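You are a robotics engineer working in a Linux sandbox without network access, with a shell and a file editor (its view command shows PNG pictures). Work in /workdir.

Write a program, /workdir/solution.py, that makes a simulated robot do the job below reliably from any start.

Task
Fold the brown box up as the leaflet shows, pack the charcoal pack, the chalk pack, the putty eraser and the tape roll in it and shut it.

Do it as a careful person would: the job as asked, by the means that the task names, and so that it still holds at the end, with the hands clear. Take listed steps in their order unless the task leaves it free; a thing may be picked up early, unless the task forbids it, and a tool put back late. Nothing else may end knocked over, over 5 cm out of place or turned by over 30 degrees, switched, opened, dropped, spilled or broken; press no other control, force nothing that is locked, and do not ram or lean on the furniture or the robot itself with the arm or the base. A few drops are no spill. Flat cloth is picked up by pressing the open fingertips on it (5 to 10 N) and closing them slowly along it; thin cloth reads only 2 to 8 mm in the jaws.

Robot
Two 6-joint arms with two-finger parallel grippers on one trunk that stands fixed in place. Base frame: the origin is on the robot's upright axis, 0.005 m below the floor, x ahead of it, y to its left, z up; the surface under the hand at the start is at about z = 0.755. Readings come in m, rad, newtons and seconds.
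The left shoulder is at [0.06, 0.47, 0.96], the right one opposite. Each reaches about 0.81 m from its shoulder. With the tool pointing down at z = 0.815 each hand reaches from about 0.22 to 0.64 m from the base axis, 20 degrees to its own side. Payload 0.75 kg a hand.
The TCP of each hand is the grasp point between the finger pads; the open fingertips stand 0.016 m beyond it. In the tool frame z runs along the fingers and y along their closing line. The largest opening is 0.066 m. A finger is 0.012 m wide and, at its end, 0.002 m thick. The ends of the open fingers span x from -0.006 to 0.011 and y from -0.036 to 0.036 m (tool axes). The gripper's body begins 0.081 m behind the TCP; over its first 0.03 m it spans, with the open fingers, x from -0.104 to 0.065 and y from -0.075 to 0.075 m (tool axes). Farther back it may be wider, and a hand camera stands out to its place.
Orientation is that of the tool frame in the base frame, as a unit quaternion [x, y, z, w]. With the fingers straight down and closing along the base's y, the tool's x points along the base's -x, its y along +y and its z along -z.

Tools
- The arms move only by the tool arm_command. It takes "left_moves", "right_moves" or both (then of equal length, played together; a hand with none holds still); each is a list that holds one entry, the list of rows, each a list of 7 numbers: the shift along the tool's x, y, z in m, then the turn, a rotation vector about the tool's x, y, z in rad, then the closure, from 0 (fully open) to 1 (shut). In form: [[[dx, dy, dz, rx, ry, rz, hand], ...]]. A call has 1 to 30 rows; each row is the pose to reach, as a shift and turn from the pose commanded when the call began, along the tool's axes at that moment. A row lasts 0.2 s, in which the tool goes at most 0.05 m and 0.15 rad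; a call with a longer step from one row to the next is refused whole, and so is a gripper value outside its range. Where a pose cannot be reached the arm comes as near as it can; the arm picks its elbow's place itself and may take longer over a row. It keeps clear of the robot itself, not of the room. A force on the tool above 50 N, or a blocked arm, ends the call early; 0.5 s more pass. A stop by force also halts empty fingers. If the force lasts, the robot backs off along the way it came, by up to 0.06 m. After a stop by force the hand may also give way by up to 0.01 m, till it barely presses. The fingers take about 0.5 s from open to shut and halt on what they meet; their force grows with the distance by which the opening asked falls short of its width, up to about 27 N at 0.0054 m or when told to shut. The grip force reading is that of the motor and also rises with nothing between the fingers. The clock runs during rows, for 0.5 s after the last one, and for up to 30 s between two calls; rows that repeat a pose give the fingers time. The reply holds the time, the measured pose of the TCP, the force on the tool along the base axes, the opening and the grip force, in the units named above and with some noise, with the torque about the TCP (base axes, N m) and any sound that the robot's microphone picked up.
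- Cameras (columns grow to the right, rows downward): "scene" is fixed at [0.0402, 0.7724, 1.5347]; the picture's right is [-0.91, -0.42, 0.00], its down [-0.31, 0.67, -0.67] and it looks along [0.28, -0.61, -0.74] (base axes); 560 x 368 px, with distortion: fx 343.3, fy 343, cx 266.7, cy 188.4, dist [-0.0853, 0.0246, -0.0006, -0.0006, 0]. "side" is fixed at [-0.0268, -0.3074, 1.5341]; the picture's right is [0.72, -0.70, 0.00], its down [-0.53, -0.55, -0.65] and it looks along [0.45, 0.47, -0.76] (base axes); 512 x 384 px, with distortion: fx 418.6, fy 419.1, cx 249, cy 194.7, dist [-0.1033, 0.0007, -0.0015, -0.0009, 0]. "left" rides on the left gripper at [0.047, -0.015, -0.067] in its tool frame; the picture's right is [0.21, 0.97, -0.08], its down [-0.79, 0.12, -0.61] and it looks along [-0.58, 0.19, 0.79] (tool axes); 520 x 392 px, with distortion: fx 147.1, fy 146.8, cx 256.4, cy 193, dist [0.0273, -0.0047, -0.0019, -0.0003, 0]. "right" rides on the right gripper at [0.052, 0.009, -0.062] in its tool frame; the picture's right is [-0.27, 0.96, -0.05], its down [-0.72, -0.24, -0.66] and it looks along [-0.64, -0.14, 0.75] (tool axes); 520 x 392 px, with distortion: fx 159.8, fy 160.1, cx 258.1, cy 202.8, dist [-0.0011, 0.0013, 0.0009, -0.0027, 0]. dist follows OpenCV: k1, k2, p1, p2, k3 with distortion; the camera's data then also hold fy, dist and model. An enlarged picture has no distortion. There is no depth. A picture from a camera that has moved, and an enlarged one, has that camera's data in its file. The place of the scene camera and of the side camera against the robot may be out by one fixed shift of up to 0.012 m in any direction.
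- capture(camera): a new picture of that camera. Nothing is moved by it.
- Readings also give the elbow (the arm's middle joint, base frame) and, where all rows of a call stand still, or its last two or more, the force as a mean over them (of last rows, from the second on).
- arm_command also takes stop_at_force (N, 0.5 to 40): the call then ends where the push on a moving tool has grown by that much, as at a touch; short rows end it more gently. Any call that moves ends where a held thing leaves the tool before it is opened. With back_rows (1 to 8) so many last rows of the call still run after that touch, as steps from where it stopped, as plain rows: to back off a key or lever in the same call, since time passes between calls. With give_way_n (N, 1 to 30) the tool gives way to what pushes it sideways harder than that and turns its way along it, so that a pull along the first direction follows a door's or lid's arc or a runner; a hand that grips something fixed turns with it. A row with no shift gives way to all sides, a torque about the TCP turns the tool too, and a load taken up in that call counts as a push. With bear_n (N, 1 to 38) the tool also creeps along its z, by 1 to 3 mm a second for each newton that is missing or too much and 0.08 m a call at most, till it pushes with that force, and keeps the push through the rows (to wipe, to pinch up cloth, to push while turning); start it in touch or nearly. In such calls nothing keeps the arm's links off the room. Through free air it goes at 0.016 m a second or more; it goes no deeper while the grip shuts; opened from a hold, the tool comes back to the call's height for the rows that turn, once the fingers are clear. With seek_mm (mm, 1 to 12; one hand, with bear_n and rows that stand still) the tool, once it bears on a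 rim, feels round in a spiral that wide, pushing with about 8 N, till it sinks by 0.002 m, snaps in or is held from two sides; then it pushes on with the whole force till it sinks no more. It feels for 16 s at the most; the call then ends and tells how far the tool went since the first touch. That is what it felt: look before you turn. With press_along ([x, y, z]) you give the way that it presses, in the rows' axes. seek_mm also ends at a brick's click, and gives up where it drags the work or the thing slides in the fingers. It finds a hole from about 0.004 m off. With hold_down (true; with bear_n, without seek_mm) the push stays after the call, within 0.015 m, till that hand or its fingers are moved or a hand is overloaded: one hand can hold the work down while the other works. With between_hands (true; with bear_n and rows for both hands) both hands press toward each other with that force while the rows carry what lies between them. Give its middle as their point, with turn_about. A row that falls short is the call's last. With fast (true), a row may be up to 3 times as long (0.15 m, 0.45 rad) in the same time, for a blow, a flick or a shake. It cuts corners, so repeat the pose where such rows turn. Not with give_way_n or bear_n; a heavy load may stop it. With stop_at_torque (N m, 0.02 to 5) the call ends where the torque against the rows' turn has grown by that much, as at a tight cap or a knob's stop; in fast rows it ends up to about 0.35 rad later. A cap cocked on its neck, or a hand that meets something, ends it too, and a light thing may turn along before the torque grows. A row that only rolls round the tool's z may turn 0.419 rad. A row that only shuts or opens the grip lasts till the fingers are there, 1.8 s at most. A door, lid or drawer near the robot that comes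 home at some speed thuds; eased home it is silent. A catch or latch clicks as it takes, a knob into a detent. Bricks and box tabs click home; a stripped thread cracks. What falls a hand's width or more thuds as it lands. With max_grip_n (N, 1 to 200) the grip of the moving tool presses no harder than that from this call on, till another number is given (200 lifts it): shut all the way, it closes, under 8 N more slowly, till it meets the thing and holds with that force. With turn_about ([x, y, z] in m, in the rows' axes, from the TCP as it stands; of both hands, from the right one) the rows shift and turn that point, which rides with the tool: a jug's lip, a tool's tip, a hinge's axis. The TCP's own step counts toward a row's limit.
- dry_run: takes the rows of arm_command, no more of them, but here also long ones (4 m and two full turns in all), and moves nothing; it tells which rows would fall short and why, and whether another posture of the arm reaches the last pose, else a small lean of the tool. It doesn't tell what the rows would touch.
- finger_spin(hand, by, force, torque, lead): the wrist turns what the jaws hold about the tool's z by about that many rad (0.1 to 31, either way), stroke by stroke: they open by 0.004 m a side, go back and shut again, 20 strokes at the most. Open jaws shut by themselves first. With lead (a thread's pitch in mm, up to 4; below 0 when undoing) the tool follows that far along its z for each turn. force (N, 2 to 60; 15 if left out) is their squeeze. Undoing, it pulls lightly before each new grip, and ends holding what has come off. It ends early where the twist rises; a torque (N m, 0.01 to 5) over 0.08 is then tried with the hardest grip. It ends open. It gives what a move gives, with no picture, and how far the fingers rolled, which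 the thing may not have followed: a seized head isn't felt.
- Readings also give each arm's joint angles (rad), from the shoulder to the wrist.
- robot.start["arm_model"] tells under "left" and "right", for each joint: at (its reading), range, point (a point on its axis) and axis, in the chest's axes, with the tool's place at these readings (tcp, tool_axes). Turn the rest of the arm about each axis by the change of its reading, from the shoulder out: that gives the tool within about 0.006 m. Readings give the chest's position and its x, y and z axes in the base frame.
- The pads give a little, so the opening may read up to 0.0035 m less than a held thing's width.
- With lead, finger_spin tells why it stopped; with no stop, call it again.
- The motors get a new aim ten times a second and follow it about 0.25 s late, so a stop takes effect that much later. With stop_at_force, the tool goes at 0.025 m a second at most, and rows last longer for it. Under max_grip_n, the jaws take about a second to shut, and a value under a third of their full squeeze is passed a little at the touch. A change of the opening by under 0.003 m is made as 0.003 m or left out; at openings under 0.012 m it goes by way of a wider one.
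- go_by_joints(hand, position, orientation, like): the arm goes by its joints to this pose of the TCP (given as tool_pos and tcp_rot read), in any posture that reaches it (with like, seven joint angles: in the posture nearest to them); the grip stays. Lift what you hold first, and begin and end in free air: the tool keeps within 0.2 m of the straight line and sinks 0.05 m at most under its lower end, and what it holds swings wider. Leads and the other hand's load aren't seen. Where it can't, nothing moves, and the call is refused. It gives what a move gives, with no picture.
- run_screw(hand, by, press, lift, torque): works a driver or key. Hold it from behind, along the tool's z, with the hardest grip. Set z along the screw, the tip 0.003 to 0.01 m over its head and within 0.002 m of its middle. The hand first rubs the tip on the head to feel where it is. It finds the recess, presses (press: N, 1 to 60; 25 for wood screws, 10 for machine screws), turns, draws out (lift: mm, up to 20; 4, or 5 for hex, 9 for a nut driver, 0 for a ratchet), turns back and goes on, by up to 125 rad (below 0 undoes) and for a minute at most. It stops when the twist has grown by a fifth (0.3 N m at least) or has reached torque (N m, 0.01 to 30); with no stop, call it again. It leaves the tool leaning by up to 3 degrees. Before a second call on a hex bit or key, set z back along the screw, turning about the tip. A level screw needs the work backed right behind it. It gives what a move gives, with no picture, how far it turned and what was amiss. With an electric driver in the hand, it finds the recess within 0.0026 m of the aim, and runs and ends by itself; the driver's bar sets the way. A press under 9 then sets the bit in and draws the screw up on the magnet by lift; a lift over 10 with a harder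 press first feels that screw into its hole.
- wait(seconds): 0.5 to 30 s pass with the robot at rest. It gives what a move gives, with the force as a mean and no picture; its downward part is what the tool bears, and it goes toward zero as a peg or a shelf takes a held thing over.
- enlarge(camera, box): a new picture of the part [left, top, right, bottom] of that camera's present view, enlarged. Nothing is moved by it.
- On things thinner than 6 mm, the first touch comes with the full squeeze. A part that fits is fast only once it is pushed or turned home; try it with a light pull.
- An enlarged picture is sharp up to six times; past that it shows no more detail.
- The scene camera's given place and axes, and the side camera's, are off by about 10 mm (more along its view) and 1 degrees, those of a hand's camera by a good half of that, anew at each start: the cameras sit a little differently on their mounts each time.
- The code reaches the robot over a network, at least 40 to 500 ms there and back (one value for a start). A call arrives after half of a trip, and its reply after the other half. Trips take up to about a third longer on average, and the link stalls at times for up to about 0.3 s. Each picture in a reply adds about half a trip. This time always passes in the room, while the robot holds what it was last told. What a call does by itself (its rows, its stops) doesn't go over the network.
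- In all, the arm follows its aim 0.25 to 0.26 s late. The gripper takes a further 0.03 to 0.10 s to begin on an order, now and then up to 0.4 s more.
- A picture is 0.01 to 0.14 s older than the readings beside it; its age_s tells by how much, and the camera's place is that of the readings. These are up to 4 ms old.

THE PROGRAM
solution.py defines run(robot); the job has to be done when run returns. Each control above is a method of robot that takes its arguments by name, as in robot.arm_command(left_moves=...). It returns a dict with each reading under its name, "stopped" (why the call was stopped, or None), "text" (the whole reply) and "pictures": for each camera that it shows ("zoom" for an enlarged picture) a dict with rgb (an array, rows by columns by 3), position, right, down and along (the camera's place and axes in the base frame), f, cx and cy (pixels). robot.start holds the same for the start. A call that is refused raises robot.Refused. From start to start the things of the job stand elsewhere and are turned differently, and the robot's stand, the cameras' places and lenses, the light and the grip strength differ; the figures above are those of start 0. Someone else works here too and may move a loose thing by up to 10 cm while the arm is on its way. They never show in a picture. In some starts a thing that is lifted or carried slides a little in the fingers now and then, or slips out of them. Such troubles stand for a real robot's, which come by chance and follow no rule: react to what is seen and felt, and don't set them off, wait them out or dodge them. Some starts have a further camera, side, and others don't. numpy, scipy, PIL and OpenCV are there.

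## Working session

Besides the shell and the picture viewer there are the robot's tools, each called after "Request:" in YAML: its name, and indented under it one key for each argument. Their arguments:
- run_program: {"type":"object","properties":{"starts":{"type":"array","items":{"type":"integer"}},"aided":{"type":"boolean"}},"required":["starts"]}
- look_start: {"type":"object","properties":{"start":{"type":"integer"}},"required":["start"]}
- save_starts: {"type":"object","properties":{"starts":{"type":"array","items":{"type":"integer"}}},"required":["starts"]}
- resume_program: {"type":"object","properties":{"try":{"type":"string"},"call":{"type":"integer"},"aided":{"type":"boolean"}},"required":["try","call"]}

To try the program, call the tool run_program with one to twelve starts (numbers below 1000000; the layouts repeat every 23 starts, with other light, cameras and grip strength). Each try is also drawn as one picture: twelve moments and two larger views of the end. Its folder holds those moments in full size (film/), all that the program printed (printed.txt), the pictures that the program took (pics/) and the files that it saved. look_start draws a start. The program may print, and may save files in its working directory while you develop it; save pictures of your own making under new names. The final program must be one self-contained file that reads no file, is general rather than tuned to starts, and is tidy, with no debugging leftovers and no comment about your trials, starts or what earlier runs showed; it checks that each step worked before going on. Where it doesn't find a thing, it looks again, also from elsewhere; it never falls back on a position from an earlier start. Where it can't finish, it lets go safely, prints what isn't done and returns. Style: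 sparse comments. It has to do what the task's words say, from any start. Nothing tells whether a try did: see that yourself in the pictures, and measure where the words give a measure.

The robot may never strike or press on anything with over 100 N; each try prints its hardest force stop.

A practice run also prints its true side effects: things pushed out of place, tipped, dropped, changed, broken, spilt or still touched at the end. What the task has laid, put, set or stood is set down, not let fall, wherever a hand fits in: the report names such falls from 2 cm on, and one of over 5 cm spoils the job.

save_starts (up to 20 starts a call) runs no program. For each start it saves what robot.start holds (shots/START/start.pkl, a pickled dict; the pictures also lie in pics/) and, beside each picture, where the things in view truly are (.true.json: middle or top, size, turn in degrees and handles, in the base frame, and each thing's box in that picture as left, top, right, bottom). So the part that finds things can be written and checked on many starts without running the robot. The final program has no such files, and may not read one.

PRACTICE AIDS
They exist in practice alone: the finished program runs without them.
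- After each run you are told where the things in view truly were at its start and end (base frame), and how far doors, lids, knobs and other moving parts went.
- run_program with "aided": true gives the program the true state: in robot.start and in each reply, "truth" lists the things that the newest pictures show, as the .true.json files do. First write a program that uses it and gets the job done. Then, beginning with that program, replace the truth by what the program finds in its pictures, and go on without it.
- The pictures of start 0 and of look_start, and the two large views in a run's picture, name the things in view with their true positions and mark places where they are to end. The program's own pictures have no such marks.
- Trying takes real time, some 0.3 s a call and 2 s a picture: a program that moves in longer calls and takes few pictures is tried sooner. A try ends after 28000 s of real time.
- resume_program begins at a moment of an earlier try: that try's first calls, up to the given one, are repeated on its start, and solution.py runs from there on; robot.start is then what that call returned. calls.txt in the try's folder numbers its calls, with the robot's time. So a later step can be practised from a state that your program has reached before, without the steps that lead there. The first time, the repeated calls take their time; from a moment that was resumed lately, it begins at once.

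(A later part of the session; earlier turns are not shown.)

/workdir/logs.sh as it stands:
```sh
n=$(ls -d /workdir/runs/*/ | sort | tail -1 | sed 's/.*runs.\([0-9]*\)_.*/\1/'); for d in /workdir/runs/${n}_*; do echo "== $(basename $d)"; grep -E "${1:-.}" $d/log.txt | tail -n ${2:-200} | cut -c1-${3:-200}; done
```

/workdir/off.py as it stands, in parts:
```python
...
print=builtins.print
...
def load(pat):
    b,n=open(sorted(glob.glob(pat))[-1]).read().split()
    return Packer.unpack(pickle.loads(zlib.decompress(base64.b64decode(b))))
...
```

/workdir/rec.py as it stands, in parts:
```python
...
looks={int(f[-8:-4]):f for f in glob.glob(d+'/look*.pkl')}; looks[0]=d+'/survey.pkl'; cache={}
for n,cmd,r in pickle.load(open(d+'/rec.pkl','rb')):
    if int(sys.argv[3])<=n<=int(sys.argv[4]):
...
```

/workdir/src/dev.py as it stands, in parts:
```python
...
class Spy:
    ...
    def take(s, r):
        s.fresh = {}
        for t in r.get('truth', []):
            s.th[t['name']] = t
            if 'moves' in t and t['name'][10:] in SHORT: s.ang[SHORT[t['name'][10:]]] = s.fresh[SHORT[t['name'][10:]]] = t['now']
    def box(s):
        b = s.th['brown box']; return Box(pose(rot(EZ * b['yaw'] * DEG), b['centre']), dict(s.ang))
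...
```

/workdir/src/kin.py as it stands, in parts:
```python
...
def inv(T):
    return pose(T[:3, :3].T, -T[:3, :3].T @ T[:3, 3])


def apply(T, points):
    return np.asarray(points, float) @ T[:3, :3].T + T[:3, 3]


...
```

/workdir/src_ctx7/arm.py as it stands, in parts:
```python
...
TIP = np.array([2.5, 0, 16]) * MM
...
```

Request:
run_program:
  starts: [1,2,3,4,5,6]
  aided: true

```text
start 1: the program ran to its end; ended at 666 s after 290 calls; force stops 0; side effects: kit box left back ear is still touched; picture: runs/057_start1/film.png
truly, at the start (base frame, m): brown box middle [0.39, 0.204, 0.743], turned -23.0 degrees; charcoal pack middle [0.594, -0.037, 0.758], turned -93.0 degrees; brown box inside top [0.391, 0.206, 0.745], turned -23.0 degrees; chalk pack middle [0.522, -0.057, 0.758], turned -110.0 degrees; putty eraser middle [0.447, -0.047, 0.759], turned 168.0 degrees; tape roll middle [0.366, -0.045, 0.759], turned 157.0 degrees; narrow green board middle [0.483, -0.052, 0.746], turned -82.0 degrees; red drape middle [0.463, -0.298, 0.76], its own corners [[0.43, -0.287, 0.742], [0.393, -0.362, 0.759], [0.545, -0.347, 0.742], [0.474, -0.208, 0.742]], 28% lying open; brown box left side middle [0.285, 0.249, 0.743], turned to 0.0 degrees (shut 90.0, open 0.0); brown box right front ear middle [0.447, 0.048, 0.743], turned to -0.0 degrees (shut 90.0, open 0.0); brown box inner wall middle [0.323, 0.047, 0.743], turned to 0.0 degrees (shut 90.0, open 0.0); brown box back wall middle [0.437, 0.314, 0.743], turned to -0.0 degrees (shut 90.0, open 0.0); brown box left back ear middle [0.332, 0.358, 0.743], turned to 0.0 degrees (shut 90.0, open 0.0); brown box front wall middle [0.344, 0.095, 0.743], turned to -0.0 degrees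 (shut 90.0, open 0.0); brown box left front ear middle [0.238, 0.137, 0.743], turned to -0.0 degrees (shut 90.0, open 0.0); brown box wall top middle [0.333, 0.071, 0.743], turned to 0.0 degrees (shut 90.0, open 0.0)
truly, at the end (base frame, m): brown box middle [0.334, 0.27, 0.743], turned 34.0 degrees; charcoal pack middle [0.596, -0.037, 0.758], turned -93.0 degrees; brown box inside top [0.333, 0.272, 0.745], turned 34.0 degrees; chalk pack middle [0.525, -0.058, 0.758], turned -109.0 degrees; putty eraser middle [0.449, -0.048, 0.759], turned 169.0 degrees; tape roll middle [0.368, -0.047, 0.759], turned 158.0 degrees; brown box left back ear middle [0.19, 0.316, 0.765], turned to 4.0 degrees (shut 90.0, open 0.0); brown box left side middle [0.255, 0.217, 0.766], turned to 81.3 degrees (shut 90.0, open 0.0); brown box back wall middle [0.267, 0.369, 0.743], turned to 0.2 degrees (shut 90.0, open 0.0); brown box right back ear middle [0.346, 0.422, 0.765], turned to -1.1 degrees (shut 90.0, open 0.0); brown box right side middle [0.412, 0.323, 0.766], turned to 82.0 degrees (shut 90.0, open 0.0); brown box left front ear middle [0.336, 0.139, 0.769], turned to 54.8 degrees (shut 90.0, open 0.0); brown box right front ear middle [0.441, 0.23, 0.77], turned to 88.5 degrees (shut 90.0, open 0.0); red drape middle [0.463, -0.298, 0.76], its own corners [[0.43, -0.287, 0.742], [0.393, -0.362, 0.759], [0.545, -0.347, 0.742], [0.474, -0.208, 0.742]], 28% lying open; brown box lid middle [0.203, 0.463, 0.743], turned to -0.0 degrees (shut 90.0, open 0.0); brown box left lid wing middle [0.115, 0.407, 0.743], turned to 0.2 degrees (shut 90.0, open 0.0)
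truly, parts that move: brown box left side turns from 90 (shut) to 0 (open) degrees: 0 at the start, -0.4 to 136.8 on the way, 81.3 at the end; brown box right front ear turns from 90 (shut) to 0 (open) degrees: -0 at the start, -5.1 to 148.4 on the way, 88.5 at the end; brown box inner wall turns from 90 (shut) to 0 (open) degrees: 0 at the start, 0 to 1.3 on the way, 0.5 at the end; brown box back wall turns from 90 (shut) to 0 (open) degrees: -0 at the start, -0.8 to 0.3 on the way, 0.2 at the end; brown box left back ear turns from 90 (shut) to 0 (open) degrees: 0 at the start, -3.6 to 4.2 on the way, 4 at the end; brown box front wall turns from 90 (shut) to 0 (open) degrees: -0 at the start, -2.5 to 0.6 on the way, -0.8 at the end; brown box left front ear turns from 90 (shut) to 0 (open) degrees: -0 at the start, -3.4 to 110.4 on the way, 54.8 at the end; brown box wall top turns from 90 (shut) to 0 (open) degrees: 0 at the start, -0.1 to 0.5 on the way, 0.3 at the end

start 2: the program ran to its end; ended at 709 s after 299 calls; force stops 0; side effects: kit box inner is still touched; kit box right front ear is still touched; picture: runs/057_start2/film.png
truly, at the start (base frame, m): brown box middle [0.425, 0.055, 0.745], turned -12.0 degrees; charcoal pack middle [0.48, -0.273, 0.76], turned 85.0 degrees; brown box inside top [0.426, 0.057, 0.746], turned -12.0 degrees; chalk pack middle [0.393, -0.245, 0.76], turned -92.0 degrees; putty eraser middle [0.332, -0.24, 0.759], turned -142.0 degrees; tape roll middle [0.276, -0.197, 0.76], turned 174.0 degrees; brown box left side middle [0.314, 0.078, 0.745], turned to 0.0 degrees (shut 90.0, open 0.0); brown box left front ear middle [0.289, -0.041, 0.745], turned to -0.0 degrees (shut 90.0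, open 0.0); brown box front wall middle [0.401, -0.062, 0.745], turned to -0.0 degrees (shut 90.0, open 0.0); brown box wall top middle [0.396, -0.087, 0.745], turned to 0.0 degrees (shut 90.0, open 0.0); brown box inner wall middle [0.391, -0.112, 0.745], turned to 0.0 degrees (shut 90.0, open 0.0); brown box left back ear middle [0.338, 0.194, 0.745], turned to 0.0 degrees (shut 90.0, open 0.0); brown box back wall middle [0.45, 0.172, 0.745], turned to -0.0 degrees (shut 90.0, open 0.0); brown box right side middle [0.537, 0.032, 0.745], turned to 0.0 degrees (shut 90.0, open 0.0); red drape middle [0.322, -0.421, 0.762], its own corners [[0.293, -0.4, 0.744], [0.235, -0.459, 0.76], [0.382, -0.494, 0.744], [0.361, -0.339, 0.744]], 28% lying open; brown box right front ear middle [0.512, -0.087, 0.745], turned to -0.0 degrees (shut 90.0, open 0.0)
truly, at the end (base frame, m): brown box middle [0.412, 0.239, 0.751], turned 0.0 degrees; charcoal pack middle [0.48, -0.273, 0.76], turned 85.0 degrees; brown box inside top [0.412, 0.24, 0.752], turned 0.0 degrees; chalk pack middle [0.393, -0.245, 0.76], turned -92.0 degrees; putty eraser middle [0.332, -0.24, 0.759], turned -142.0 degrees; tape roll middle [0.276, -0.197, 0.76], turned 174.0 degrees; brown box right front ear middle [0.474, 0.148, 0.777], turned to 94.0 degrees (shut 90.0, open 0.0); brown box inner wall middle [0.412, 0.068, 0.749], turned to -1.1 degrees (shut 90.0, open 0.0); brown box front wall middle [0.412, 0.119, 0.753], turned to -5.0 degrees (shut 90.0, open 0.0); brown box wall top middle [0.412, 0.094, 0.751], turned to -1.5 degrees (shut 90.0, open 0.0); brown box right side middle [0.502, 0.24, 0.776], turned to 92.4 degrees (shut 90.0, open 0.0); brown box left front ear middle [0.345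, 0.144, 0.779], turned to 86.3 degrees (shut 90.0, open 0.0); brown box left side middle [0.316, 0.239, 0.771], turned to 81.0 degrees (shut 90.0, open 0.0); brown box right back ear middle [0.502, 0.358, 0.771], turned to -1.1 degrees (shut 90.0, open 0.0); brown box back wall middle [0.412, 0.358, 0.747], turned to 1.9 degrees (shut 90.0, open 0.0); brown box left back ear middle [0.316, 0.358, 0.766], turned to -1.1 degrees (shut 90.0, open 0.0)
truly, parts that move: brown box left side turns from 90 (shut) to 0 (open) degrees: 0 at the start, -0.5 to 136.6 on the way, 81 at the end; brown box left front ear turns from 90 (shut) to 0 (open) degrees: -0 at the start, -3.3 to 145.2 on the way, 86.3 at the end; brown box front wall turns from 90 (shut) to 0 (open) degrees: -0 at the start, -5.2 to 0.1 on the way, -5 at the end; brown box wall top turns from 90 (shut) to 0 (open) degrees: 0 at the start, -1.5 to 1.1 on the way, -1.5 at the end; brown box inner wall turns from 90 (shut) to 0 (open) degrees: 0 at the start, -1.1 to 1.9 on the way, -1.1 at the end; brown box left back ear turns from 90 (shut) to 0 (open) degrees: 0 at the start, -3.2 to 0.1 on the way, -1.1 at the end; brown box back wall turns from 90 (shut) to 0 (open) degrees: -0 at the start, -0.4 to 2.1 on the way, 1.9 at the end; brown box right side turns from 90 (shut) to 0 (open) degrees: 0 at the start, -0.5 to 138.5 on the way, 92.4 at the end

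start 3: the program ran to its end; ended at 706 s after 367 calls; force stops 0; side effects: kit box inner is still touched; kit box right front ear is still touched; picture: runs/057_start3/film.png
truly, at the start (base frame, m): brown box middle [0.51, 0.186, 0.755], turned -5.0 degrees; charcoal pack middle [0.556, -0.102, 0.769], turned -97.0 degrees; brown box inside top [0.511, 0.187, 0.756], turned -5.0 degrees; chalk pack middle [0.482, -0.124, 0.77], turned -99.0 degrees; putty eraser middle [0.417, -0.101, 0.769], turned -161.0 degrees; tape roll middle [0.329, -0.13, 0.77], turned 32.0 degrees; narrow green board middle [0.458, -0.114, 0.757], turned -83.0 degrees; red drape middle [0.437, -0.332, 0.772], its own corners [[0.405, -0.315, 0.754], [0.357, -0.383, 0.77], [0.509, -0.391, 0.754], [0.461, -0.243, 0.754]], 29% lying open; brown box inner wall middle [0.495, 0.016, 0.755], turned to 0.0 degrees (shut 90.0, open 0.0); brown box wall top middle [0.497, 0.041, 0.755], turned to -0.0 degrees (shut 90.0, open 0.0); brown box left front ear middle [0.386, 0.075, 0.755], turned to -0.0 degrees (shut 90.0, open 0.0); brown box front wall middle [0.5, 0.067, 0.755], turned to -0.0 degrees (shut 90.0, open 0.0); wooden tray middle [0.634, -0.342, 0.765], turned -92.0 degrees; brown box left side middle [0.397, 0.196, 0.755], turned to 0.0 degrees (shut 90.0, open 0.0); brown box right front ear middle [0.613, 0.054, 0.755], turned to -0.0 degrees (shut 90.0, open 0.0); brown box left back ear middle [0.408, 0.314, 0.755], turned to 0.0 degrees (shut 90.0, open 0.0)
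truly, at the end (base frame, m): brown box middle [0.399, 0.236, 0.762], turned 0.0 degrees; charcoal pack middle [0.556, -0.102, 0.769], turned -97.0 degrees; brown box inside top [0.399, 0.238, 0.764], turned 0.0 degrees; chalk pack middle [0.482, -0.124, 0.77], turned -99.0 degrees; putty eraser middle [0.417, -0.101, 0.769], turned -161.0 degrees; tape roll middle [0.329, -0.13, 0.77], turned 32.0 degrees; brown box right front ear middle [0.461, 0.149, 0.789], turned to 101.6 degrees (shut 90.0, open 0.0); brown box inner wall middle [0.4, 0.066, 0.761], turned to 0.6 degrees (shut 90.0, open 0.0); brown box wall top middle [0.4, 0.091, 0.761], turned to 0.1 degrees (shut 90.0, open 0.0); brown box front wall middle [0.4, 0.117, 0.762], turned to -1.9 degrees (shut 90.0, open 0.0); brown box left front ear middle [0.331, 0.141, 0.785], turned to 86.8 degrees (shut 90.0, open 0.0); brown box right side middle [0.488, 0.237, 0.791], turned to 90.6 degrees (shut 90.0, open 0.0); brown box left side middle [0.303, 0.236, 0.778], turned to 81.1 degrees (shut 90.0, open 0.0); narrow green board middle [0.458, -0.114, 0.757], turned -83.0 degrees; brown box right back ear middle [0.488, 0.356, 0.79], turned to -1.1 degrees (shut 90.0, open 0.0); brown box back wall middle [0.398, 0.356, 0.762], turned to 1.1 degrees (shut 90.0, open 0.0)
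truly, parts that move: brown box inner wall turns from 90 (shut) to 0 (open) degrees: 0 at the start, 0 to 2.1 on the way, 0.6 at the end; brown box wall top turns from 90 (shut) to 0 (open) degrees: -0 at the start, -0 to 1.2 on the way, 0.1 at the end; brown box left front ear turns from 90 (shut) to 0 (open) degrees: -0 at the start, -2.8 to 145.7 on the way, 86.8 at the end; brown box front wall turns from 90 (shut) to 0 (open) degrees: -0 at the start, -3.6 to 0.2 on the way, -1.9 at the end; brown box left side turns from 90 (shut) to 0 (open) degrees: 0 at the start, -0.1 to 136.7 on the way, 81.1 at the end; brown box right front ear turns from 90 (shut) to 0 (open) degrees: -0 at the start, -3.8 to 101.6 on the way, 101.6 at the end; brown box left back ear turns from 90 (shut) to 0 (open) degrees: 0 at the start, -3 to 0.9 on the way, -1.1 at the end; brown box back wall turns from 90 (shut) to 0 (open) degrees: -0 at the start, -1 to 1.1 on the way, 1.1 at the end

start 4: the program ran to its end; ended at 909 s after 376 calls; force stops 0; side effects: kit box front is still touched; kit box inner is still touched; kit box roll is still touched; picture: runs/057_start4/film.png
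truly, at the start (base frame, m): brown box middle [0.434, 0.131, 0.757], turned -9.0 degrees; charcoal pack middle [0.55, -0.155, 0.773], turned -117.0 degrees; brown box inside top [0.434, 0.133, 0.758], turned -9.0 degrees; chalk pack middle [0.491, -0.142, 0.773], turned 78.0 degrees; putty eraser middle [0.386, -0.139, 0.772], turned -176.0 degrees; tape roll middle [0.318, -0.17, 0.773], turned -174.0 degrees; narrow green board middle [0.435, -0.157, 0.759], turned -91.0 degrees; red drape middle [0.413, -0.403, 0.774], its own corners [[0.381, -0.388, 0.756], [0.335, -0.456, 0.773], [0.487, -0.462, 0.756], [0.436, -0.315, 0.756]], 28% lying open; brown box left front ear middle [0.303, 0.028, 0.757], turned to -0.0 degrees (shut 90.0, open 0.0); brown box front wall middle [0.416, 0.013, 0.757], turned to -0.0 degrees (shut 90.0, open 0.0); brown box left side middle [0.321, 0.148, 0.757], turned to 0.0 degrees (shut 90.0, open 0.0); brown box wall top middle [0.412, -0.012, 0.757], turned to -0.0 degrees (shut 90.0, open 0.0); brown box inner wall middle [0.408, -0.037, 0.757], turned to 0.0 degrees (shut 90.0, open 0.0); brown box right front ear middle [0.529, -0.006, 0.757], turned to -0.0 degrees (shut 90.0, open 0.0); brown box left back ear middle [0.339, 0.266, 0.757], turned to 0.0 degrees (shut 90.0, open 0.0); brown box right side middle [0.547, 0.114, 0.757], turned to 0.0 degrees (shut 90.0, open 0.0)
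truly, at the end (base frame, m): brown box middle [0.399, 0.24, 0.757], turned 2.0 degrees; charcoal pack middle [0.55, -0.155, 0.773], turned -117.0 degrees; brown box inside top [0.399, 0.241, 0.759], turned 2.0 degrees; chalk pack middle [0.491, -0.142, 0.773], turned 78.0 degrees; putty eraser middle [0.386, -0.139, 0.772], turned -176.0 degrees; tape roll middle [0.318, -0.17, 0.773], turned -174.0 degrees; brown box right front ear middle [0.467, 0.149, 0.781], turned to 90.0 degrees (shut 90.0, open 0.0); brown box left front ear middle [0.339, 0.144, 0.781], turned to 90.0 degrees (shut 90.0, open 0.0); brown box inner wall middle [0.403, 0.15, 0.783], turned to 117.5 degrees (shut 90.0, open 0.0); brown box front wall middle [0.403, 0.143, 0.78], turned to 90.5 degrees (shut 90.0, open 0.0); brown box wall top middle [0.403, 0.147, 0.804], turned to 62.0 degrees (shut 90.0, open 0.0); brown box left side middle [0.307, 0.236, 0.78], turned to 88.0 degrees (shut 90.0, open 0.0); brown box right side middle [0.491, 0.243, 0.78], turned to 88.0 degrees (shut 90.0, open 0.0); brown box left back ear middle [0.302, 0.355, 0.779], turned to -1.2 degrees (shut 90.0, open 0.0); brown box right back ear middle [0.487, 0.362, 0.779], turned to -1.1 degrees (shut 90.0, open 0.0); brown box back wall middle [0.394, 0.359, 0.757], turned to -0.0 degrees (shut 90.0, open 0.0)
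truly, parts that move: brown box left front ear turns from 90 (shut) to 0 (open) degrees: -0 at the start, -2.3 to 144.7 on the way, 90 at the end; brown box front wall turns from 90 (shut) to 0 (open) degrees: -0 at the start, -3.7 to 90.7 on the way, 90.5 at the end; brown box left side turns from 90 (shut) to 0 (open) degrees: 0 at the start, -0.3 to 136 on the way, 88 at the end; brown box wall top turns from 90 (shut) to 0 (open) degrees: -0 at the start, -0.1 to 62 on the way, 62 at the end; brown box inner wall turns from 90 (shut) to 0 (open) degrees: 0 at the start, 0 to 124.3 on the way, 117.5 at the end; brown box right front ear turns from 90 (shut) to 0 (open) degrees: -0 at the start, -3.3 to 144.8 on the way, 90 at the end; brown box left back ear turns from 90 (shut) to 0 (open) degrees: 0 at the start, -2.5 to 0 on the way, -1.2 at the end; brown box right side turns from 90 (shut) to 0 (open) degrees: 0 at the start, -0.8 to 136.8 on the way, 88 at the end

start 5: the program ran to its end; ended at 732 s after 349 calls; force stops 0; side effects: kit box front is still touched; kit box inner is still touched; picture: runs/057_start5/film.png
truly, at the start (base frame, m): brown box middle [0.502, 0.254, 0.755], turned 35.0 degrees; charcoal pack middle [0.599, -0.048, 0.771], turned 79.0 degrees; brown box inside top [0.501, 0.255, 0.756], turned 35.0 degrees; chalk pack middle [0.53, -0.05, 0.77], turned 90.0 degrees; putty eraser middle [0.454, -0.052, 0.77], turned -117.0 degrees; tape roll middle [0.346, -0.064, 0.771], turned 122.0 degrees; brown box left side middle [0.408, 0.188, 0.755], turned to 0.0 degrees (shut 90.0, open 0.0); brown box left back ear middle [0.34, 0.285, 0.755], turned to 0.0 degrees (shut 90.0, open 0.0); brown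 box left front ear middle [0.479, 0.089, 0.755], turned to -0.0 degrees (shut 90.0, open 0.0); half bush middle [0.636, -0.643, 0.761], turned -66.0 degrees; brown box back wall middle [0.433, 0.351, 0.755], turned to -0.0 degrees (shut 90.0, open 0.0); brown box left lid wing middle [0.28, 0.386, 0.755], turned to 0.0 degrees (shut 90.0, open 0.0); brown box front wall middle [0.571, 0.157, 0.755], turned to -0.0 degrees (shut 90.0, open 0.0); brown box wall top middle [0.586, 0.136, 0.755], turned to 0.0 degrees (shut 90.0, open 0.0); narrow green board middle [0.479, -0.069, 0.757], turned -80.0 degrees; brown box inner wall middle [0.6, 0.115, 0.755], turned to 0.0 degrees (shut 90.0, open 0.0)
truly, at the end (base frame, m): brown box middle [0.403, 0.229, 0.756], turned 2.0 degrees; charcoal pack middle [0.6, -0.048, 0.771], turned 79.0 degrees; brown box inside top [0.403, 0.231, 0.758], turned 2.0 degrees; chalk pack middle [0.53, -0.05, 0.77], turned 91.0 degrees; putty eraser middle [0.454, -0.052, 0.77], turned -117.0 degrees; tape roll middle [0.346, -0.064, 0.771], turned 122.0 degrees; brown box right front ear middle [0.47, 0.137, 0.779], turned to 88.9 degrees (shut 90.0, open 0.0); brown box left front ear middle [0.341, 0.134, 0.779], turned to 88.9 degrees (shut 90.0, open 0.0); brown box inner wall middle [0.405, 0.149, 0.795], turned to 105.3 degrees (shut 90.0, open 0.0); brown box front wall middle [0.406, 0.13, 0.777], turned to 84.6 degrees (shut 90.0, open 0.0); brown box wall top middle [0.406, 0.129, 0.803], turned to 21.7 degrees (shut 90.0, open 0.0); brown box left side middle [0.31, 0.227, 0.779], turned to 85.9 degrees (shut 90.0, open 0.0); brown box right side middle [0.496, 0.232, 0.779], turned to 85.9 degrees (shut 90.0, open 0.0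); brown box left back ear middle [0.306, 0.345, 0.78], turned to -1.1 degrees (shut 90.0, open 0.0); brown box right back ear middle [0.493, 0.35, 0.78], turned to -1.0 degrees (shut 90.0, open 0.0); brown box back wall middle [0.4, 0.349, 0.757], turned to -1.1 degrees (shut 90.0, open 0.0)
truly, parts that move: brown box left side turns from 90 (shut) to 0 (open) degrees: 0 at the start, -0.1 to 136.3 on the way, 85.9 at the end; brown box left back ear turns from 90 (shut) to 0 (open) degrees: 0 at the start, -2.8 to 0 on the way, -1.1 at the end; brown box left front ear turns from 90 (shut) to 0 (open) degrees: -0 at the start, -2.7 to 143.8 on the way, 88.9 at the end; brown box back wall turns from 90 (shut) to 0 (open) degrees: -0 at the start, -1.6 to 1 on the way, -1.1 at the end; brown box left lid wing turns from 90 (shut) to 0 (open) degrees: 0 at the start, 0 to 0.2 on the way, 0.2 at the end; brown box front wall turns from 90 (shut) to 0 (open) degrees: -0 at the start, -4.1 to 90.6 on the way, 84.6 at the end; brown box wall top turns from 90 (shut) to 0 (open) degrees: 0 at the start, 0 to 25.4 on the way, 21.7 at the end; brown box inner wall turns from 90 (shut) to 0 (open) degrees: 0 at the start, 0 to 116.3 on the way, 105.3 at the end

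start 6: the program ran to its end; ended at 758 s after 367 calls; force stops 0; side effects: none; picture: runs/057_start6/film.png
truly, at the start (base frame, m): brown box middle [0.417, 0.099, 0.752], turned 24.0 degrees; charcoal pack middle [0.599, -0.155, 0.767], turned 78.0 degrees; brown box inside top [0.416, 0.101, 0.754], turned 24.0 degrees; chalk pack middle [0.49, -0.16, 0.768], turned 119.0 degrees; putty eraser middle [0.409, -0.18, 0.768], turned 42.0 degrees; tape roll middle [0.334, -0.19, 0.768], turned -109.0 degrees; brown box left side middle [0.313, 0.053, 0.752], turned to 0.0 degrees (shut 90.0, open 0.0); brown box left back ear middle [0.265, 0.161, 0.752], turned to 0.0 degrees (shut 90.0, open 0.0); brown box back wall middle [0.368, 0.208, 0.752], turned to -0.0 degrees (shut 90.0, open 0.0); brown box left front ear middle [0.363, -0.059, 0.752], turned to -0.0 degrees (shut 90.0, open 0.0); brown box front wall middle [0.466, -0.01, 0.752], turned to -0.0 degrees (shut 90.0, open 0.0); brown box right side middle [0.521, 0.146, 0.752], turned to 0.0 degrees (shut 90.0, open 0.0); brown box left lid wing middle [0.225, 0.272, 0.752], turned to 0.0 degrees (shut 90.0, open 0.0); brown box right back ear middle [0.472, 0.254, 0.752], turned to 0.0 degrees (shut 90.0, open 0.0); brown box lid middle [0.322, 0.312, 0.752], turned to -0.0 degrees (shut 90.0, open 0.0); brown box wall top middle [0.476, -0.033, 0.752], turned to -0.0 degrees (shut 90.0, open 0.0)
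truly, at the end (base frame, m): brown box middle [0.386, 0.326, 0.753], turned 6.0 degrees; charcoal pack middle [0.599, -0.155, 0.767], turned 78.0 degrees; brown box inside top [0.386, 0.328, 0.754], turned 6.0 degrees; chalk pack middle [0.49, -0.16, 0.768], turned 119.0 degrees; putty eraser middle [0.409, -0.18, 0.768], turned 42.0 degrees; tape roll middle [0.334, -0.19, 0.768], turned -109.0 degrees; brown box inner wall middle [0.398, 0.201, 0.809], turned to 66.5 degrees (shut 90.0, open 0.0); brown box wall top middle [0.399, 0.195, 0.786], turned to 3.5 degrees (shut 90.0, open 0.0); brown box left front ear middle [0.329, 0.225, 0.779], turned to 86.7 degrees (shut 90.0, open 0.0); brown box front wall middle [0.397, 0.213, 0.768], turned to 43.4 degrees (shut 90.0, open 0.0); brown box right front ear middle [0.462, 0.238, 0.779], turned to 87.0 degrees (shut 90.0, open 0.0); brown box left side middle [0.291, 0.316, 0.775], turned to 81.6 degrees (shut 90.0, open 0.0); brown box right side middle [0.48, 0.335, 0.775], turned to 81.5 degrees (shut 90.0, open 0.0); brown box left back ear middle [0.279, 0.434, 0.775], turned to -1.1 degrees (shut 90.0, open 0.0); brown box back wall middle [0.374, 0.444, 0.753], turned to 0.0 degrees (shut 90.0, open 0.0); brown box right back ear middle [0.469, 0.453, 0.775], turned to -1.1 degrees (shut 90.0, open 0.0)
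truly, parts that move: brown box left side turns from 90 (shut) to 0 (open) degrees: 0 at the start, -0.6 to 137.5 on the way, 81.6 at the end; brown box left back ear turns from 90 (shut) to 0 (open) degrees: 0 at the start, -4.4 to 0.2 on the way, -1.1 at the end; brown box back wall turns from 90 (shut) to 0 (open) degrees: -0 at the start, -1.7 to 0.6 on the way, 0 at the end; brown box left front ear turns from 90 (shut) to 0 (open) degrees: -0 at the start, -4.2 to 146.2 on the way, 86.7 at the end; brown box front wall turns from 90 (shut) to 0 (open) degrees: -0 at the start, -3.1 to 90.7 on the way, 43.4 at the end; brown box right side turns from 90 (shut) to 0 (open) degrees: 0 at the start, -0.4 to 137.7 on the way, 81.5 at the end; brown box left lid wing turns from 90 (shut) to 0 (open) degrees: 0 at the start, 0 to 0.7 on the way, 0.7 at the end; brown box right back ear turns from 90 (shut) to 0 (open) degrees: 0 at the start, -4.5 to 0.3 on the way, -1.1 at the end
```

```bash
cd /workdir; ./logs.sh '^(#|  #|.*Trouble|.*Stopped|.*OutOf|.*Error|  File)' 200 170 | grep -v "in experiment\|in <lambda>\|in run$"
```

```text
== 057_start1
#43 THINGS char [595,-40] d1 z-0 -1° | chal [522,-59] d1 z0 0° | putt [448,-47] d2 z-1 0° | tape [365,-45] d1 z-1 0°
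#103 SURVEY [392. 203. 742.] off [-0. -4. -1.] agree 0.92 edge [np.float64(0.24), np.float64(-0.08)] board [482. -54.] [305. 116.   8.]
  #111 ! stopped in row 4 (left hand): the held thing left the tool; the commanded pose is now the measured one
#121 LOOK [406,233] -1 d[1,2] a0.97 s-=0(+0)
#141 LOOK [411,232] 0 d[1,2] a0.91 s-=28(-0)
#160 LOOK [418,232] 1 d[1,2] a0.90 s-=42(+1)
#179 LOOK [406,230] 0 d[2,2] a0.88 s-=81(-4)
#198 LOOK [400,232] 1 d[1,2] a0.75 s+=28(-1)
#215 LOOK [395,233] 0 d[1,2] a0.78 s+=43(-2)
#235 LOOK [404,235] 0 d[1,2] a0.84 s+=82(-1)
#261 LOOK [334,270] 34 d[3,1] a0.61 fe-=55(+1)
#289 LOOK [334,266] 34 d[2,2] a0.62 fe+=88(-1)
  File "solution.py", line 1432, in raise_front
  File "solution.py", line 970, in choose
    raise OutOfReach(f'no posture of the {arm.name} arm suits this step')
<run_path>.OutOfReach: no posture of the left arm suits this step
== 057_start2
#44 THINGS char [477,-277] d6 z0 -1° | chal [392,-245] d1 z0 1° | putt [330,-240] d2 z1 -0° | tape [274,-197] d2 z0 0°
#120 SURVEY [423.  57. 743.] off [-3.  1. -2.] agree 0.96 edge [np.float64(0.22), np.float64(0.22)] board [ 376. -236.] [118. 322.   8.]
#133 LOOK [433,55] -11 d[1,0] a0.99 s-=0(+0)
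#153 LOOK [439,62] -13 d[1,28] a0.46 s-=-0(+1)
#172 LOOK [411,235] -1 d[1,1] a0.90 s-=28(+0)
#188 LOOK [416,235] 0 d[2,0] a0.89 s-=43(+1)
#206 LOOK [404,233] -1 d[2,1] a0.90 s-=81(-1)
#224 LOOK [401,235] 0 d[1,0] a0.83 s+=28(-2)
#242 LOOK [397,236] 0 d[2,0] a0.84 s+=43(-2)
#262 LOOK [408,232] 1 d[2,1] a0.81 s+=82(-0)
#285 LOOK [405,231] 2 d[2,1] a0.83 fe-=86(-0)
  #299 ! stops so far: 1 | stopped in row 30 (left hand): the arm was blocked; the commanded pose is now the measured one
  File "solution.py", line 1384, in turn_ear
  File "solution.py", line 446, in move
  File "solution.py", line 431, in play
    raise Stopped(reply['stopped'])
<run_path>.Stopped: stopped in row 30 (left hand): the arm was blocked; the commanded pose is now the measured one
== 057_start3
#43 THINGS char [555,-108] d1 z1 0° | chal [482,-129] d2 z-0 0° | putt [416,-104] d1 z1 -1° | tape [327,-132] d1 z-0 0°
#89 SURVEY [514. 180. 755.] off [ 2. -8.  0.] agree 0.94 edge [np.float64(0.27), np.float64(0.04)] board [ 457. -119.] [346. 124.   8.]
#104 LOOK [528,178] -5 d[1,3] a0.99 s-=0(+0)
#119 LOOK [542,177] -5 d[2,3] a0.99 s-=-0(+0)
#134 LOOK [555,176] -4 d[2,3] a0.99 s-=-0(+0)
#149 LOOK [570,176] -4 d[2,2] a0.99 s-=0(-0)
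#165 LOOK [579,171] -5 d[1,3] a0.90 s-=-0(-0)
#181 LOOK [588,168] -7 d[1,3] a0.87 s-=0(-1)
#201 LOOK [410,235] 1 d[2,2] a0.87 s-=21(-1)
#218 LOOK [418,236] 2 d[1,2] a0.95 s-=38(-0)
#237 LOOK [425,236] 2 d[1,2] a0.95 s-=49(-0)
#257 LOOK [404,234] 1 d[2,2] a0.88 s-=81(-1)
#277 LOOK [401,231] 2 d[2,2] a0.90 s+=21(-2)
#294 LOOK [397,233] 2 d[2,2] a0.91 s+=38(-1)
#311 LOOK [390,234] 1 d[2,2] a0.93 s+=49(-1)
#329 LOOK [406,232] 1 d[1,2] a0.93 s+=82(+0)
#356 LOOK [401,231] 1 d[2,2] a0.87 fe-=87(-0)
  #367 ! stops so far: 1 | stopped in row 30 (left hand): the arm was blocked; the commanded pose is now the measured one
  File "solution.py", line 1384, in turn_ear
  File "solution.py", line 446, in move
  File "solution.py", line 431, in play
    raise Stopped(reply['stopped'])
<run_path>.Stopped: stopped in row 30 (left hand): the arm was blocked; the commanded pose is now the measured one
== 057_start4
#43 THINGS char [552,-158] d1 z-1 -1° | chal [494,-145] d1 z-1 0° | putt [388,-140] d1 z-0 -2° | tape [320,-171] d2 z-1 0°
#111 SURVEY [437. 129. 757.] off [ 2. -2. -0.] agree 0.96 edge [np.float64(0.24), np.float64(0.02)] board [ 435. -159.] [130. 335.   8.]
#131 LOOK [412,236] 0 d[1,0] a0.92 s-=22(-1)
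#147 LOOK [413,236] 0 d[1,0] a0.92 s-=39(-0)
#166 LOOK [413,236] 0 d[1,0] a0.88 s-=60(+0)
#186 LOOK [404,236] 1 d[2,0] a0.95 s-=81(-1)
#204 LOOK [401,236] 1 d[1,0] a0.90 s+=21(-1)
#223 LOOK [399,236] 1 d[2,0] a0.95 s+=38(-2)
#239 LOOK [400,236] 1 d[1,0] a0.95 s+=54(-1)
#258 LOOK [405,236] 1 d[2,0] a0.97 s+=81(+0)
#287 LOOK [403,235] 2 d[2,0] a0.95 fe-=86(-0)
#314 LOOK [405,234] 1 d[2,0] a0.95 fe+=86(-0)
#337 LOOK [405,236] 2 d[2,0] a0.83 front=52(-1) top=7(+1) inner=2(+0)
#352 LOOK [402,237] 2 d[2,0] a0.80 front=50(-1) top=8(-1) inner=59(+3)
  #376 ! right hand out of reach, approached as far as the arm can: row 1 (row 1: the arm would meet the robot's body; short by 0.017 m and 0.035 rad)
  File "solution.py", line 1515, in lock_front
  File "solution.py", line 446, in move
  File "solution.py", line 424, in play
    raise Stopped('a hand fell short of its path')
<run_path>.Stopped: a hand fell short of its path
== 057_start5
#45 THINGS char [607,-46] d2 z-1 -1° | chal [537,-49] d0 z-0 1° | putt [459,-50] d2 z-0 -1° | tape [352,-63] d2 z-1 0°
#75 SURVEY [506. 255. 756.] off [3. 2. 1.] agree 0.97 edge [np.float64(0.29), np.float64(-0.14)] board [484. -70.] [336. 116.   8.]
#95 LOOK [407,231] -1 d[1,0] a0.93 s-=21(-2)
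#114 LOOK [413,230] 0 d[2,0] a0.94 s-=37(-0)
#133 LOOK [420,230] 0 d[2,0] a0.94 s-=55(+0)
#153 LOOK [404,235] 0 d[2,-1] a0.96 s-=81(-3)
#173 LOOK [399,235] 0 d[2,-1] a0.91 s+=21(-1)
#192 LOOK [396,236] 0 d[1,-1] a0.95 s+=38(-1)
#211 LOOK [392,237] -1 d[1,0] a0.96 s+=51(-1)
#229 LOOK [406,237] 0 d[1,0] a0.96 s+=82(+0)
#252 LOOK [399,241] 1 d[2,0] a0.92 fe-=86(-0)
#276 LOOK [402,239] 0 d[2,-1] a0.95 fe+=86(-1)
#305 LOOK [400,243] 1 d[2,-1] a0.88 front=52(+0) top=10(-1) inner=2(+1)
#322 LOOK [401,241] 2 d[2,-1] a0.82 front=52(-0) top=11(-4) inner=53(+4)
  #349 ! right hand out of reach, approached as far as the arm can: row 1 (row 1: the arm would meet the robot's body; short by 0.017 m and 0.035 rad)
  File "solution.py", line 1515, in lock_front
  File "solution.py", line 446, in move
  File "solution.py", line 424, in play
    raise Stopped('a hand fell short of its path')
<run_path>.Stopped: a hand fell short of its path
== 057_start6
#46 THINGS char [596,-151] d0 z-0 1° | chal [487,-157] d1 z-1 1° | putt [405,-178] d1 z-1 -1° | tape [330,-189] d1 z-1 0°
#119 SURVEY [412. 101. 753.] off [-9.  1.  0.] agree 0.85 edge [np.float64(0.25), np.float64(-0.04)] board [ 459. -176.] [337. 127.   8.]
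#136 LOOK [394,235] -1 d[5,1] a0.91 s+=21(-1)
#152 LOOK [384,237] -1 d[5,0] a0.95 s+=38(-2)
#168 LOOK [374,239] -2 d[4,0] a0.88 s+=59(-1)
#185 LOOK [399,236] 0 d[5,0] a0.97 s+=82(-0)
#206 LOOK [410,236] 0 d[4,1] a0.95 s-=28(-1)
#225 LOOK [413,236] 0 d[5,1] a0.95 s-=41(-0)
#245 LOOK [403,234] 0 d[5,1] a0.89 s-=82(-0)
#270 LOOK [399,233] 0 d[4,1] a0.91 fe-=87(-1)
#296 LOOK [393,232] 1 d[5,0] a0.90 fe+=87(-5)
#320 LOOK [386,238] 2 d[5,0] a0.77 front=52(-0) top=3(-0) inner=2(+0)
#336 LOOK [384,236] 2 d[5,0] a0.72 front=48(-3) top=3(+0) inner=63(+4)
#367 LOOK [376,327] 6 d[5,-1] a0.68 front=43(-6) top=4(+24) inner=66(-18)
  File "solution.py", line 1526, in lock_front
    raise Trouble('the tabs of the front wall did not click')
<run_path>.Trouble: the tabs of the front wall did not click
```

```bash
cd /workdir && cat rec.py | head -30; cat > r2.py <<'E'
# r2.py run first last [ck]
from off import *
d=glob.glob(f'runs/{sys.argv[1]}')[0]; a,b=int(sys.argv[2]),int(sys.argv[3])
J=load(d+f'/ck_{sys.argv[4] if len(sys.argv)>4 else "end"}.txt'); B=inv(J.box.T); last={}
for n,cmd,r in pickle.load(open(d+'/rec.pkl','rb')):
    if not a-1<=n<=b: continue
    o=[]
    for arm in J.rig.arms.values():
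        arm.take(r); c=cmd[arm.name]
        if n>=a and (arm.name not in last or np.abs(last[arm.name]-arm.read).max()>3e-4 or np.abs(last[arm.name+'c']-c).max()>1e-6 or abs(last[arm.name+'o']-arm.opening)>1e-3):
            o.append(f"{arm.name[0]} {(apply(B@arm.tool,TIP)*1000).round(1).tolist()} lag{(B[:3,:3]@(c-arm.read)[:3,3]*1000).round().astype(int).tolist()} F{(B[:3,:3]@arm.force).round().astype(int).tolist()} o{arm.opening*1000:.1f} g{r[arm.name+'_grip_force']:.0f}".replace(', ',','))
        last[arm.name]=arm.read; last[arm.name+'c']=c; last[arm.name+'o']=arm.opening
    if n>=a: print(n,' '.join(o))
E
python3 r2.py 057_start3 93 98 survey; python3 r2.py 057_start3 108 112 survey; python3 r2.py 057_start3 184 190 survey; echo; python3 r2.py 057_start2 123 128 survey;  python3 r2.py 057_start2 137 146 survey; echo;  python3 r2.py 057_start1 106 113 survey; echo; python3 r2.py 057_start4 115 120 survey;python3 r2.py 057_start5 79 84 survey
```

```text
# rec.py run_glob arm first last : readings in the box frame of the nearest earlier look
exec(open('/workdir/off.py').read())
d=sorted(glob.glob('/workdir/runs/'+sys.argv[1]))[-1]; J=load(d+'/ck_end.txt'); a=J.rig.arms[sys.argv[2]]
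looks={int(f[-8:-4]):f for f in glob.glob(d+'/look*.pkl')}; looks[0]=d+'/survey.pkl'; cache={}
for n,cmd,r in pickle.load(open(d+'/rec.pkl','rb')):
    if int(sys.argv[3])<=n<=int(sys.argv[4]):
        k=max(k for k in looks if k<=n)
        if k not in cache:
            x=Packer.unpack(open(looks[k],'rb').read()) if os.path.exists(looks[k]) else {'box':J.box}; cache[k]=x.get('box') or x.get('true') or x.get('est')
        B=cache[k].T; a.take(r); T=inv(B)@a.tool; C=inv(B)@a.correction(a.q)@cmd[a.name]
        f=lambda p:str(np.round(p*1000,1).tolist()).replace(', ',',')
        print(n,'f-',f(apply(T,TIP-EY*a.opening/2)),'f+',f(apply(T,TIP+EY*a.opening/2)),'o%.1f g%.0f'%(a.opening*1000,r[a.name+'_grip_force']),'z',T[:3,2].round(2),'lead',(1000*(apply(C,TIP)-apply(T,TIP))).round(),'F',(B[:3,:3].T@a.force).round())
93 l [-119.8,112.5,8.7] lag[5,-2,14] F[13,-4,-6] o40.0 g0
94 l [-120.1,113.3,1.5] lag[0,-1,0] F[3,0,8] o40.0 g0
95 l [-117.7,112.9,0.6] lag[14,-1,3] F[-34,9,22] o43.7 g8
96 l [-101.1,111.8,1.2] lag[2,0,-2] F[-14,3,11] o40.0 g0
97 l [-101.0,111.9,1.4] lag[-1,1,-4] F[-6,2,11] o31.0 g1
98 l [-102.4,113.2,59.0] lag[9,-3,18] F[-2,0,-8] o49.9 g0
108 l [-104.5,113.4,9.5] lag[5,-1,13] F[12,-5,-8] o40.0 g0
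109 l [-105.5,113.9,1.4] lag[1,1,0] F[2,-1,8] o40.0 g0
110 l [-103.2,113.5,0.9] lag[15,0,3] F[-31,6,18] o43.3 g8
111 l [-85.8,112.9,1.3] lag[1,1,-2] F[-13,3,9] o39.9 g0
112 l [-85.2,112.5,1.6] lag[-2,2,-4] F[-4,0,12] o31.0 g0
184 l [-38.9,112.1,10.3] lag[5,-2,3] F[-14,6,2] o40.0 g0
185 l [-41.2,114.7,8.2] lag[8,-1,19] F[15,-5,-7] o40.0 g0
186 l [-40.0,115.0,9.2] lag[6,-3,5] F[-14,4,4] o40.0 g0
187 l [-39.9,114.2,2.0] lag[1,-1,0] F[3,-1,6] o40.0 g0
188 l [-33.7,113.5,0.9] lag[12,-1,4] F[-30,8,13] o42.4 g6
189 l [-21.9,111.3,0.8] lag[3,1,-1] F[-18,4,9] o40.9 g2
190 l [-21.7,111.3,1.1] lag[0,2,-4] F[-14,3,8] o38.1 g25

123 l [-121.1,111.8,1.2] lag[1,0,0] F[0,2,8] o40.0 g0
124 l [-118.5,111.8,0.5] lag[15,-1,3] F[-30,12,20] o43.6 g8
125 l [-105.7,110.6,0.8] lag[6,1,-2] F[-21,8,16] o38.2 g0
126 l [-104.0,110.5,0.8] lag[2,2,-4] F[-12,3,16] o32.4 g3
127 l [-101.3,112.3,57.4] lag[8,-5,20] F[-2,0,-10] o50.0 g0
128 l [-119.5,-18.3,132.2] lag[1,-4,7] F[-12,17,-2] o65.9 g0
137 l [-109.4,112.0,8.6] lag[6,-2,16] F[7,-6,-9] o40.0 g0
138 l [-111.0,113.9,1.0] lag[2,0,1] F[-6,4,10] o40.0 g0
139 l [-108.7,113.5,0.6] lag[16,-2,4] F[-31,13,19] o43.9 g8
140 l [-93.8,111.1,0.5] lag[4,1,-1] F[-19,9,15] o38.9 g0
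141 l [-93.7,111.2,0.8] lag[2,2,-3] F[-15,6,15] o37.4 g12
142 l [-187.3,257.3,-0.1] lag[5,0,7] F[11,-5,-9] o31.7 g0
143 l [-176.8,259.9,18.1] lag[3,0,2] F[-15,0,6] o31.7 g0
144 
145 l [-182.2,258.4,12.4] lag[4,0,10] F[14,-1,-8] o31.7 g0
146 l [-186.5,257.6,15.2] lag[8,0,9] F[11,-3,-3] o51.1 g0 r [-86.4,-383.5,345.9] lag[-2,-2,6] F[7,8,5] o65.9 g0

106 l [-120.0,120.3,2.9] lag[-1,1,-2] F[5,-2,6] o40.6 g0
107 l [-117.5,120.2,1.2] lag[14,1,2] F[-30,-4,23] o43.9 g8
108 l [-103.5,120.4,1.3] lag[4,1,-2] F[-18,0,18] o39.1 g0
109 l [-103.1,120.5,1.5] lag[2,1,-3] F[-15,-1,17] o38.2 g21
110 l [-149.3,99.3,1.3] lag[1,-1,6] F[11,0,-6] o38.2 g21
111 l [-151.2,99.5,3.6] lag[21,11,13] F[8,0,3] o30.7 g0
112 l [-145.5,103.2,18.1] lag[6,1,3] F[-16,-1,7] o31.2 g0
113 l [-149.2,101.9,12.6] lag[6,0,10] F[14,2,-9] o31.2 g0

115 l [-116.2,111.7,9.3] lag[4,-1,6] F[-10,5,0] o40.0 g0
116 l [-119.5,112.4,8.4] lag[2,-2,12] F[12,-6,-7] o40.0 g0
117 l [-120.3,112.2,2.0] lag[-2,1,-1] F[4,-1,7] o40.0 g0
118 l [-111.3,112.5,1.6] lag[7,0,2] F[-14,4,9] o40.5 g2
119 l [-108.1,112.7,-1.0] lag[7,1,0] F[-18,6,12] o39.5 g0 r [-110.1,-455.6,333.3] lag[0,-1,6] F[6,10,6] o66.0 g0
120 l [-106.5,113.7,-0.9] lag[4,1,-1] F[-8,2,9] o38.5 g29
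79 l [-119.4,113.0,8.0] lag[2,-5,11] F[2,-13,-6] o40.0 g0
80 l [-119.7,111.3,9.6] lag[2,-9,13] F[0,3,-8] o40.0 g0
81 l [-120.4,112.6,1.9] lag[0,-1,0] F[1,-4,6] o40.0 g0
82 l [-108.1,112.1,1.5] lag[3,-4,3] F[-3,9,5] o40.0 g0
83 l [-103.3,112.6,-1.4] lag[3,-3,2] F[-6,10,5] o39.7 g0
84 l [-102.8,112.7,-1.4] lag[2,-1,0] F[-6,7,6] o38.3 g32
```

```bash
cd /workdir && awk '/def pry/,/def lever/' src_ctx5/job.py; grep -E "LOOK.* s[-+]=" runs/045_start*/log.txt runs/032_start*/log.txt | cut -c6-90 | head -40;  python3 r2.py 057_start2 157 162 survey;
```

```text
    def pry(self, name):
        """Lifts a flat side by its back ear, gripped edge to edge with one fingertip in the slit beside the back wall."""
        arm, rig, angle = self.left, self.rig, max(self.box.angles[name], 0) * DEG
        edge = -43 * math.cos(angle) + 3.8 * math.sin(angle)
        gap = 40.2 * math.cos(angle) - 2.3 * math.sin(angle)
        options = [(cost + (55 - roll) / 60, (s, roll)) for cost, s in stances(name, [112], (0, 6, -6)) for roll in (55, 45, 35, 25)]
        here, there = self.box, Box(self.station(FRONT_STATION))
        s, roll = self.choose(arm, options, lambda o: [o[0].at(box, 0, z, t, gap) for box, z, t in (
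            (here, 60, -6), (here, 2, -6), (there, 2, 0), (there, 2, o[1] / 2), (there, 6, o[1]))])
        self.approach(arm, s.at(self.box, edge - 5, -1.5, -6, gap, -1), gap * MM)
        rig.move(arm, [s.at(self.box, edge + 2, -1.5, -6, gap, -1)], step=2 * MM, push=-4 * EZ)
        rig.move(arm, [s.at(self.box, edge + 5, -1.5, 0, gap, -1)], step=2 * MM, push=-7 * EZ, rest=1)
        rig.move(arm, [arm.goal], (gap - 9) * MM, push=-7 * EZ, rest=3, max_grip_n=200)
        self.box.T[:3, 3] += self.box.crease(name)[:3, 0] * 5.5 * MM
        if abs(arm.opening / MM - gap + 2) > 2.5:
            rig.move(arm, [raised(arm.goal, 60)], 50 * MM)
            return 0
        self.carry(there.T, 1)
        self.roll_up(name, roll, -2 * EZ, 2)
        return roll

    def lever(self, name):
045_start0/log.txt:#103 LOOK [480,219] 14 d[-1,-1] a0.98 s-=0(+0)
045_start0/log.txt:#118 LOOK [481,219] 14 d[-1,-1] a0.98 s-=0(+0)
045_start0/log.txt:#133 LOOK [482,219] 14 d[-1,0] a0.98 s-=0(+0)
045_start0/log.txt:#152 LOOK [410,235] 0 d[-1,-1] a0.92 s-=21(-2)
045_start0/log.txt:#170 LOOK [411,234] 0 d[-1,-1] a0.94 s-=38(-0)
045_start0/log.txt:#186 LOOK [408,234] -1 d[0,-1] a0.94 s-=59(-0)
045_start0/log.txt:#205 LOOK [406,236] 0 d[1,-1] a0.91 s-=82(-9)
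045_start0/log.txt:#225 LOOK [398,238] 0 d[0,-2] a0.93 s+=21(+0)
045_start0/log.txt:#243 LOOK [395,239] 0 d[0,-2] a0.93 s+=39(+0)
045_start0/log.txt:#259 LOOK [396,239] 0 d[0,-1] a0.98 s+=60(+1)
045_start0/log.txt:#279 LOOK [406,237] 0 d[0,-1] a0.98 s+=82(+1)
045_start2/log.txt:#133 LOOK [426,55] -12 d[0,0] a0.99 s-=0(-0)
045_start2/log.txt:#148 LOOK [428,55] -12 d[-1,0] a0.99 s-=0(-0)
045_start2/log.txt:#163 LOOK [429,55] -12 d[0,0] a0.99 s-=0(-0)
045_start2/log.txt:#177 LOOK [432,54] -11 d[-1,0] a0.99 s-=0(-0)
045_start2/log.txt:#190 LOOK [435,53] -11 d[0,0] a0.99 s-=0(-0)
045_start2/log.txt:#203 LOOK [438,52] -11 d[0,0] a0.99 s-=0(-0)
045_start2/log.txt:#216 LOOK [441,51] -11 d[-1,0] a0.99 s-=0(-0)
045_start2/log.txt:#229 LOOK [446,51] -10 d[0,0] a0.99 s-=0(-0)
045_start2/log.txt:#243 LOOK [450,50] -10 d[0,0] a0.99 s-=0(-0)
045_start2/log.txt:#258 LOOK [454,49] -9 d[-1,-1] a0.99 s-=0(-0)
045_start2/log.txt:#271 LOOK [456,48] -9 d[0,0] a0.99 s-=0(-0)
045_start2/log.txt:#284 LOOK [461,47] -9 d[0,0] a0.99 s-=0(-0)
032_start0/log.txt:#58 LOOK [480,218] 14 d[0,-1] a0.90 s-=30(-1)
032_start0/log.txt:#74 LOOK [482,217] 14 d[-1,-1] a0.87 s-=61(-0)
032_start0/log.txt:#94 LOOK [404,235] 0 d[0,1] a0.91 s-=82(-9)
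032_start0/log.txt:#109 LOOK [404,235] 0 d[0,0] a0.97 s+=0(-1)
032_start0/log.txt:#127 LOOK [405,235] 0 d[1,1] a0.97 s+=0(-0)
032_start0/log.txt:#145 LOOK [405,235] 0 d[0,0] a0.97 s+=0(-0)
032_start0/log.txt:#163 LOOK [405,235] 0 d[0,0] a0.97 s+=0(-0)
032_start0/log.txt:#179 LOOK [405,235] 0 d[0,0] a0.97 s+=0(-0)
032_start0/log.txt:#197 LOOK [405,235] 0 d[0,0] a0.97 s+=0(-0)
032_start5/log.txt:#58 LOOK [510,254] 36 d[0,0] a0.94 s-=11(-2)
032_start5/log.txt:#73 LOOK [514,255] 36 d[0,-1] a0.91 s-=35(-1)
032_start5/log.txt:#89 LOOK [515,256] 36 d[0,0] a0.87 s-=63(+0)
032_start5/log.txt:#109 LOOK [405,233] 0 d[1,1] a0.96 s-=81(-3)
032_start5/log.txt:#127 LOOK [403,234] 0 d[0,0] a0.94 s+=0(-0)
032_start5/log.txt:#145 LOOK [395,235] 0 d[0,0] a0.93 s+=0(-0)
032_start5/log.txt:#163 LOOK [392,235] 0 d[1,0] a0.95 s+=0(-0)
032_start5/log.txt:#180 LOOK [390,236] 0 d[0,0] a0.94 s+=0(-0)
157 l [-103.6,124.0,1.2] lag[4,-1,2] F[-6,4,9] o40.7 g0
158 l [-101.4,123.7,0.6] lag[16,-2,4] F[-31,14,18] o44.3 g8
159 l [-87.2,122.6,-1.9] lag[5,0,1] F[-16,7,8] o40.3 g0
160 l [-86.9,122.6,-1.9] lag[3,1,0] F[-12,5,8] o38.5 g18
161 l [-186.6,256.9,-0.1] lag[5,1,8] F[11,-5,-11] o38.5 g18
162 l [-176.2,259.6,19.3] lag[3,0,1] F[-14,0,6] o38.5 g18
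```

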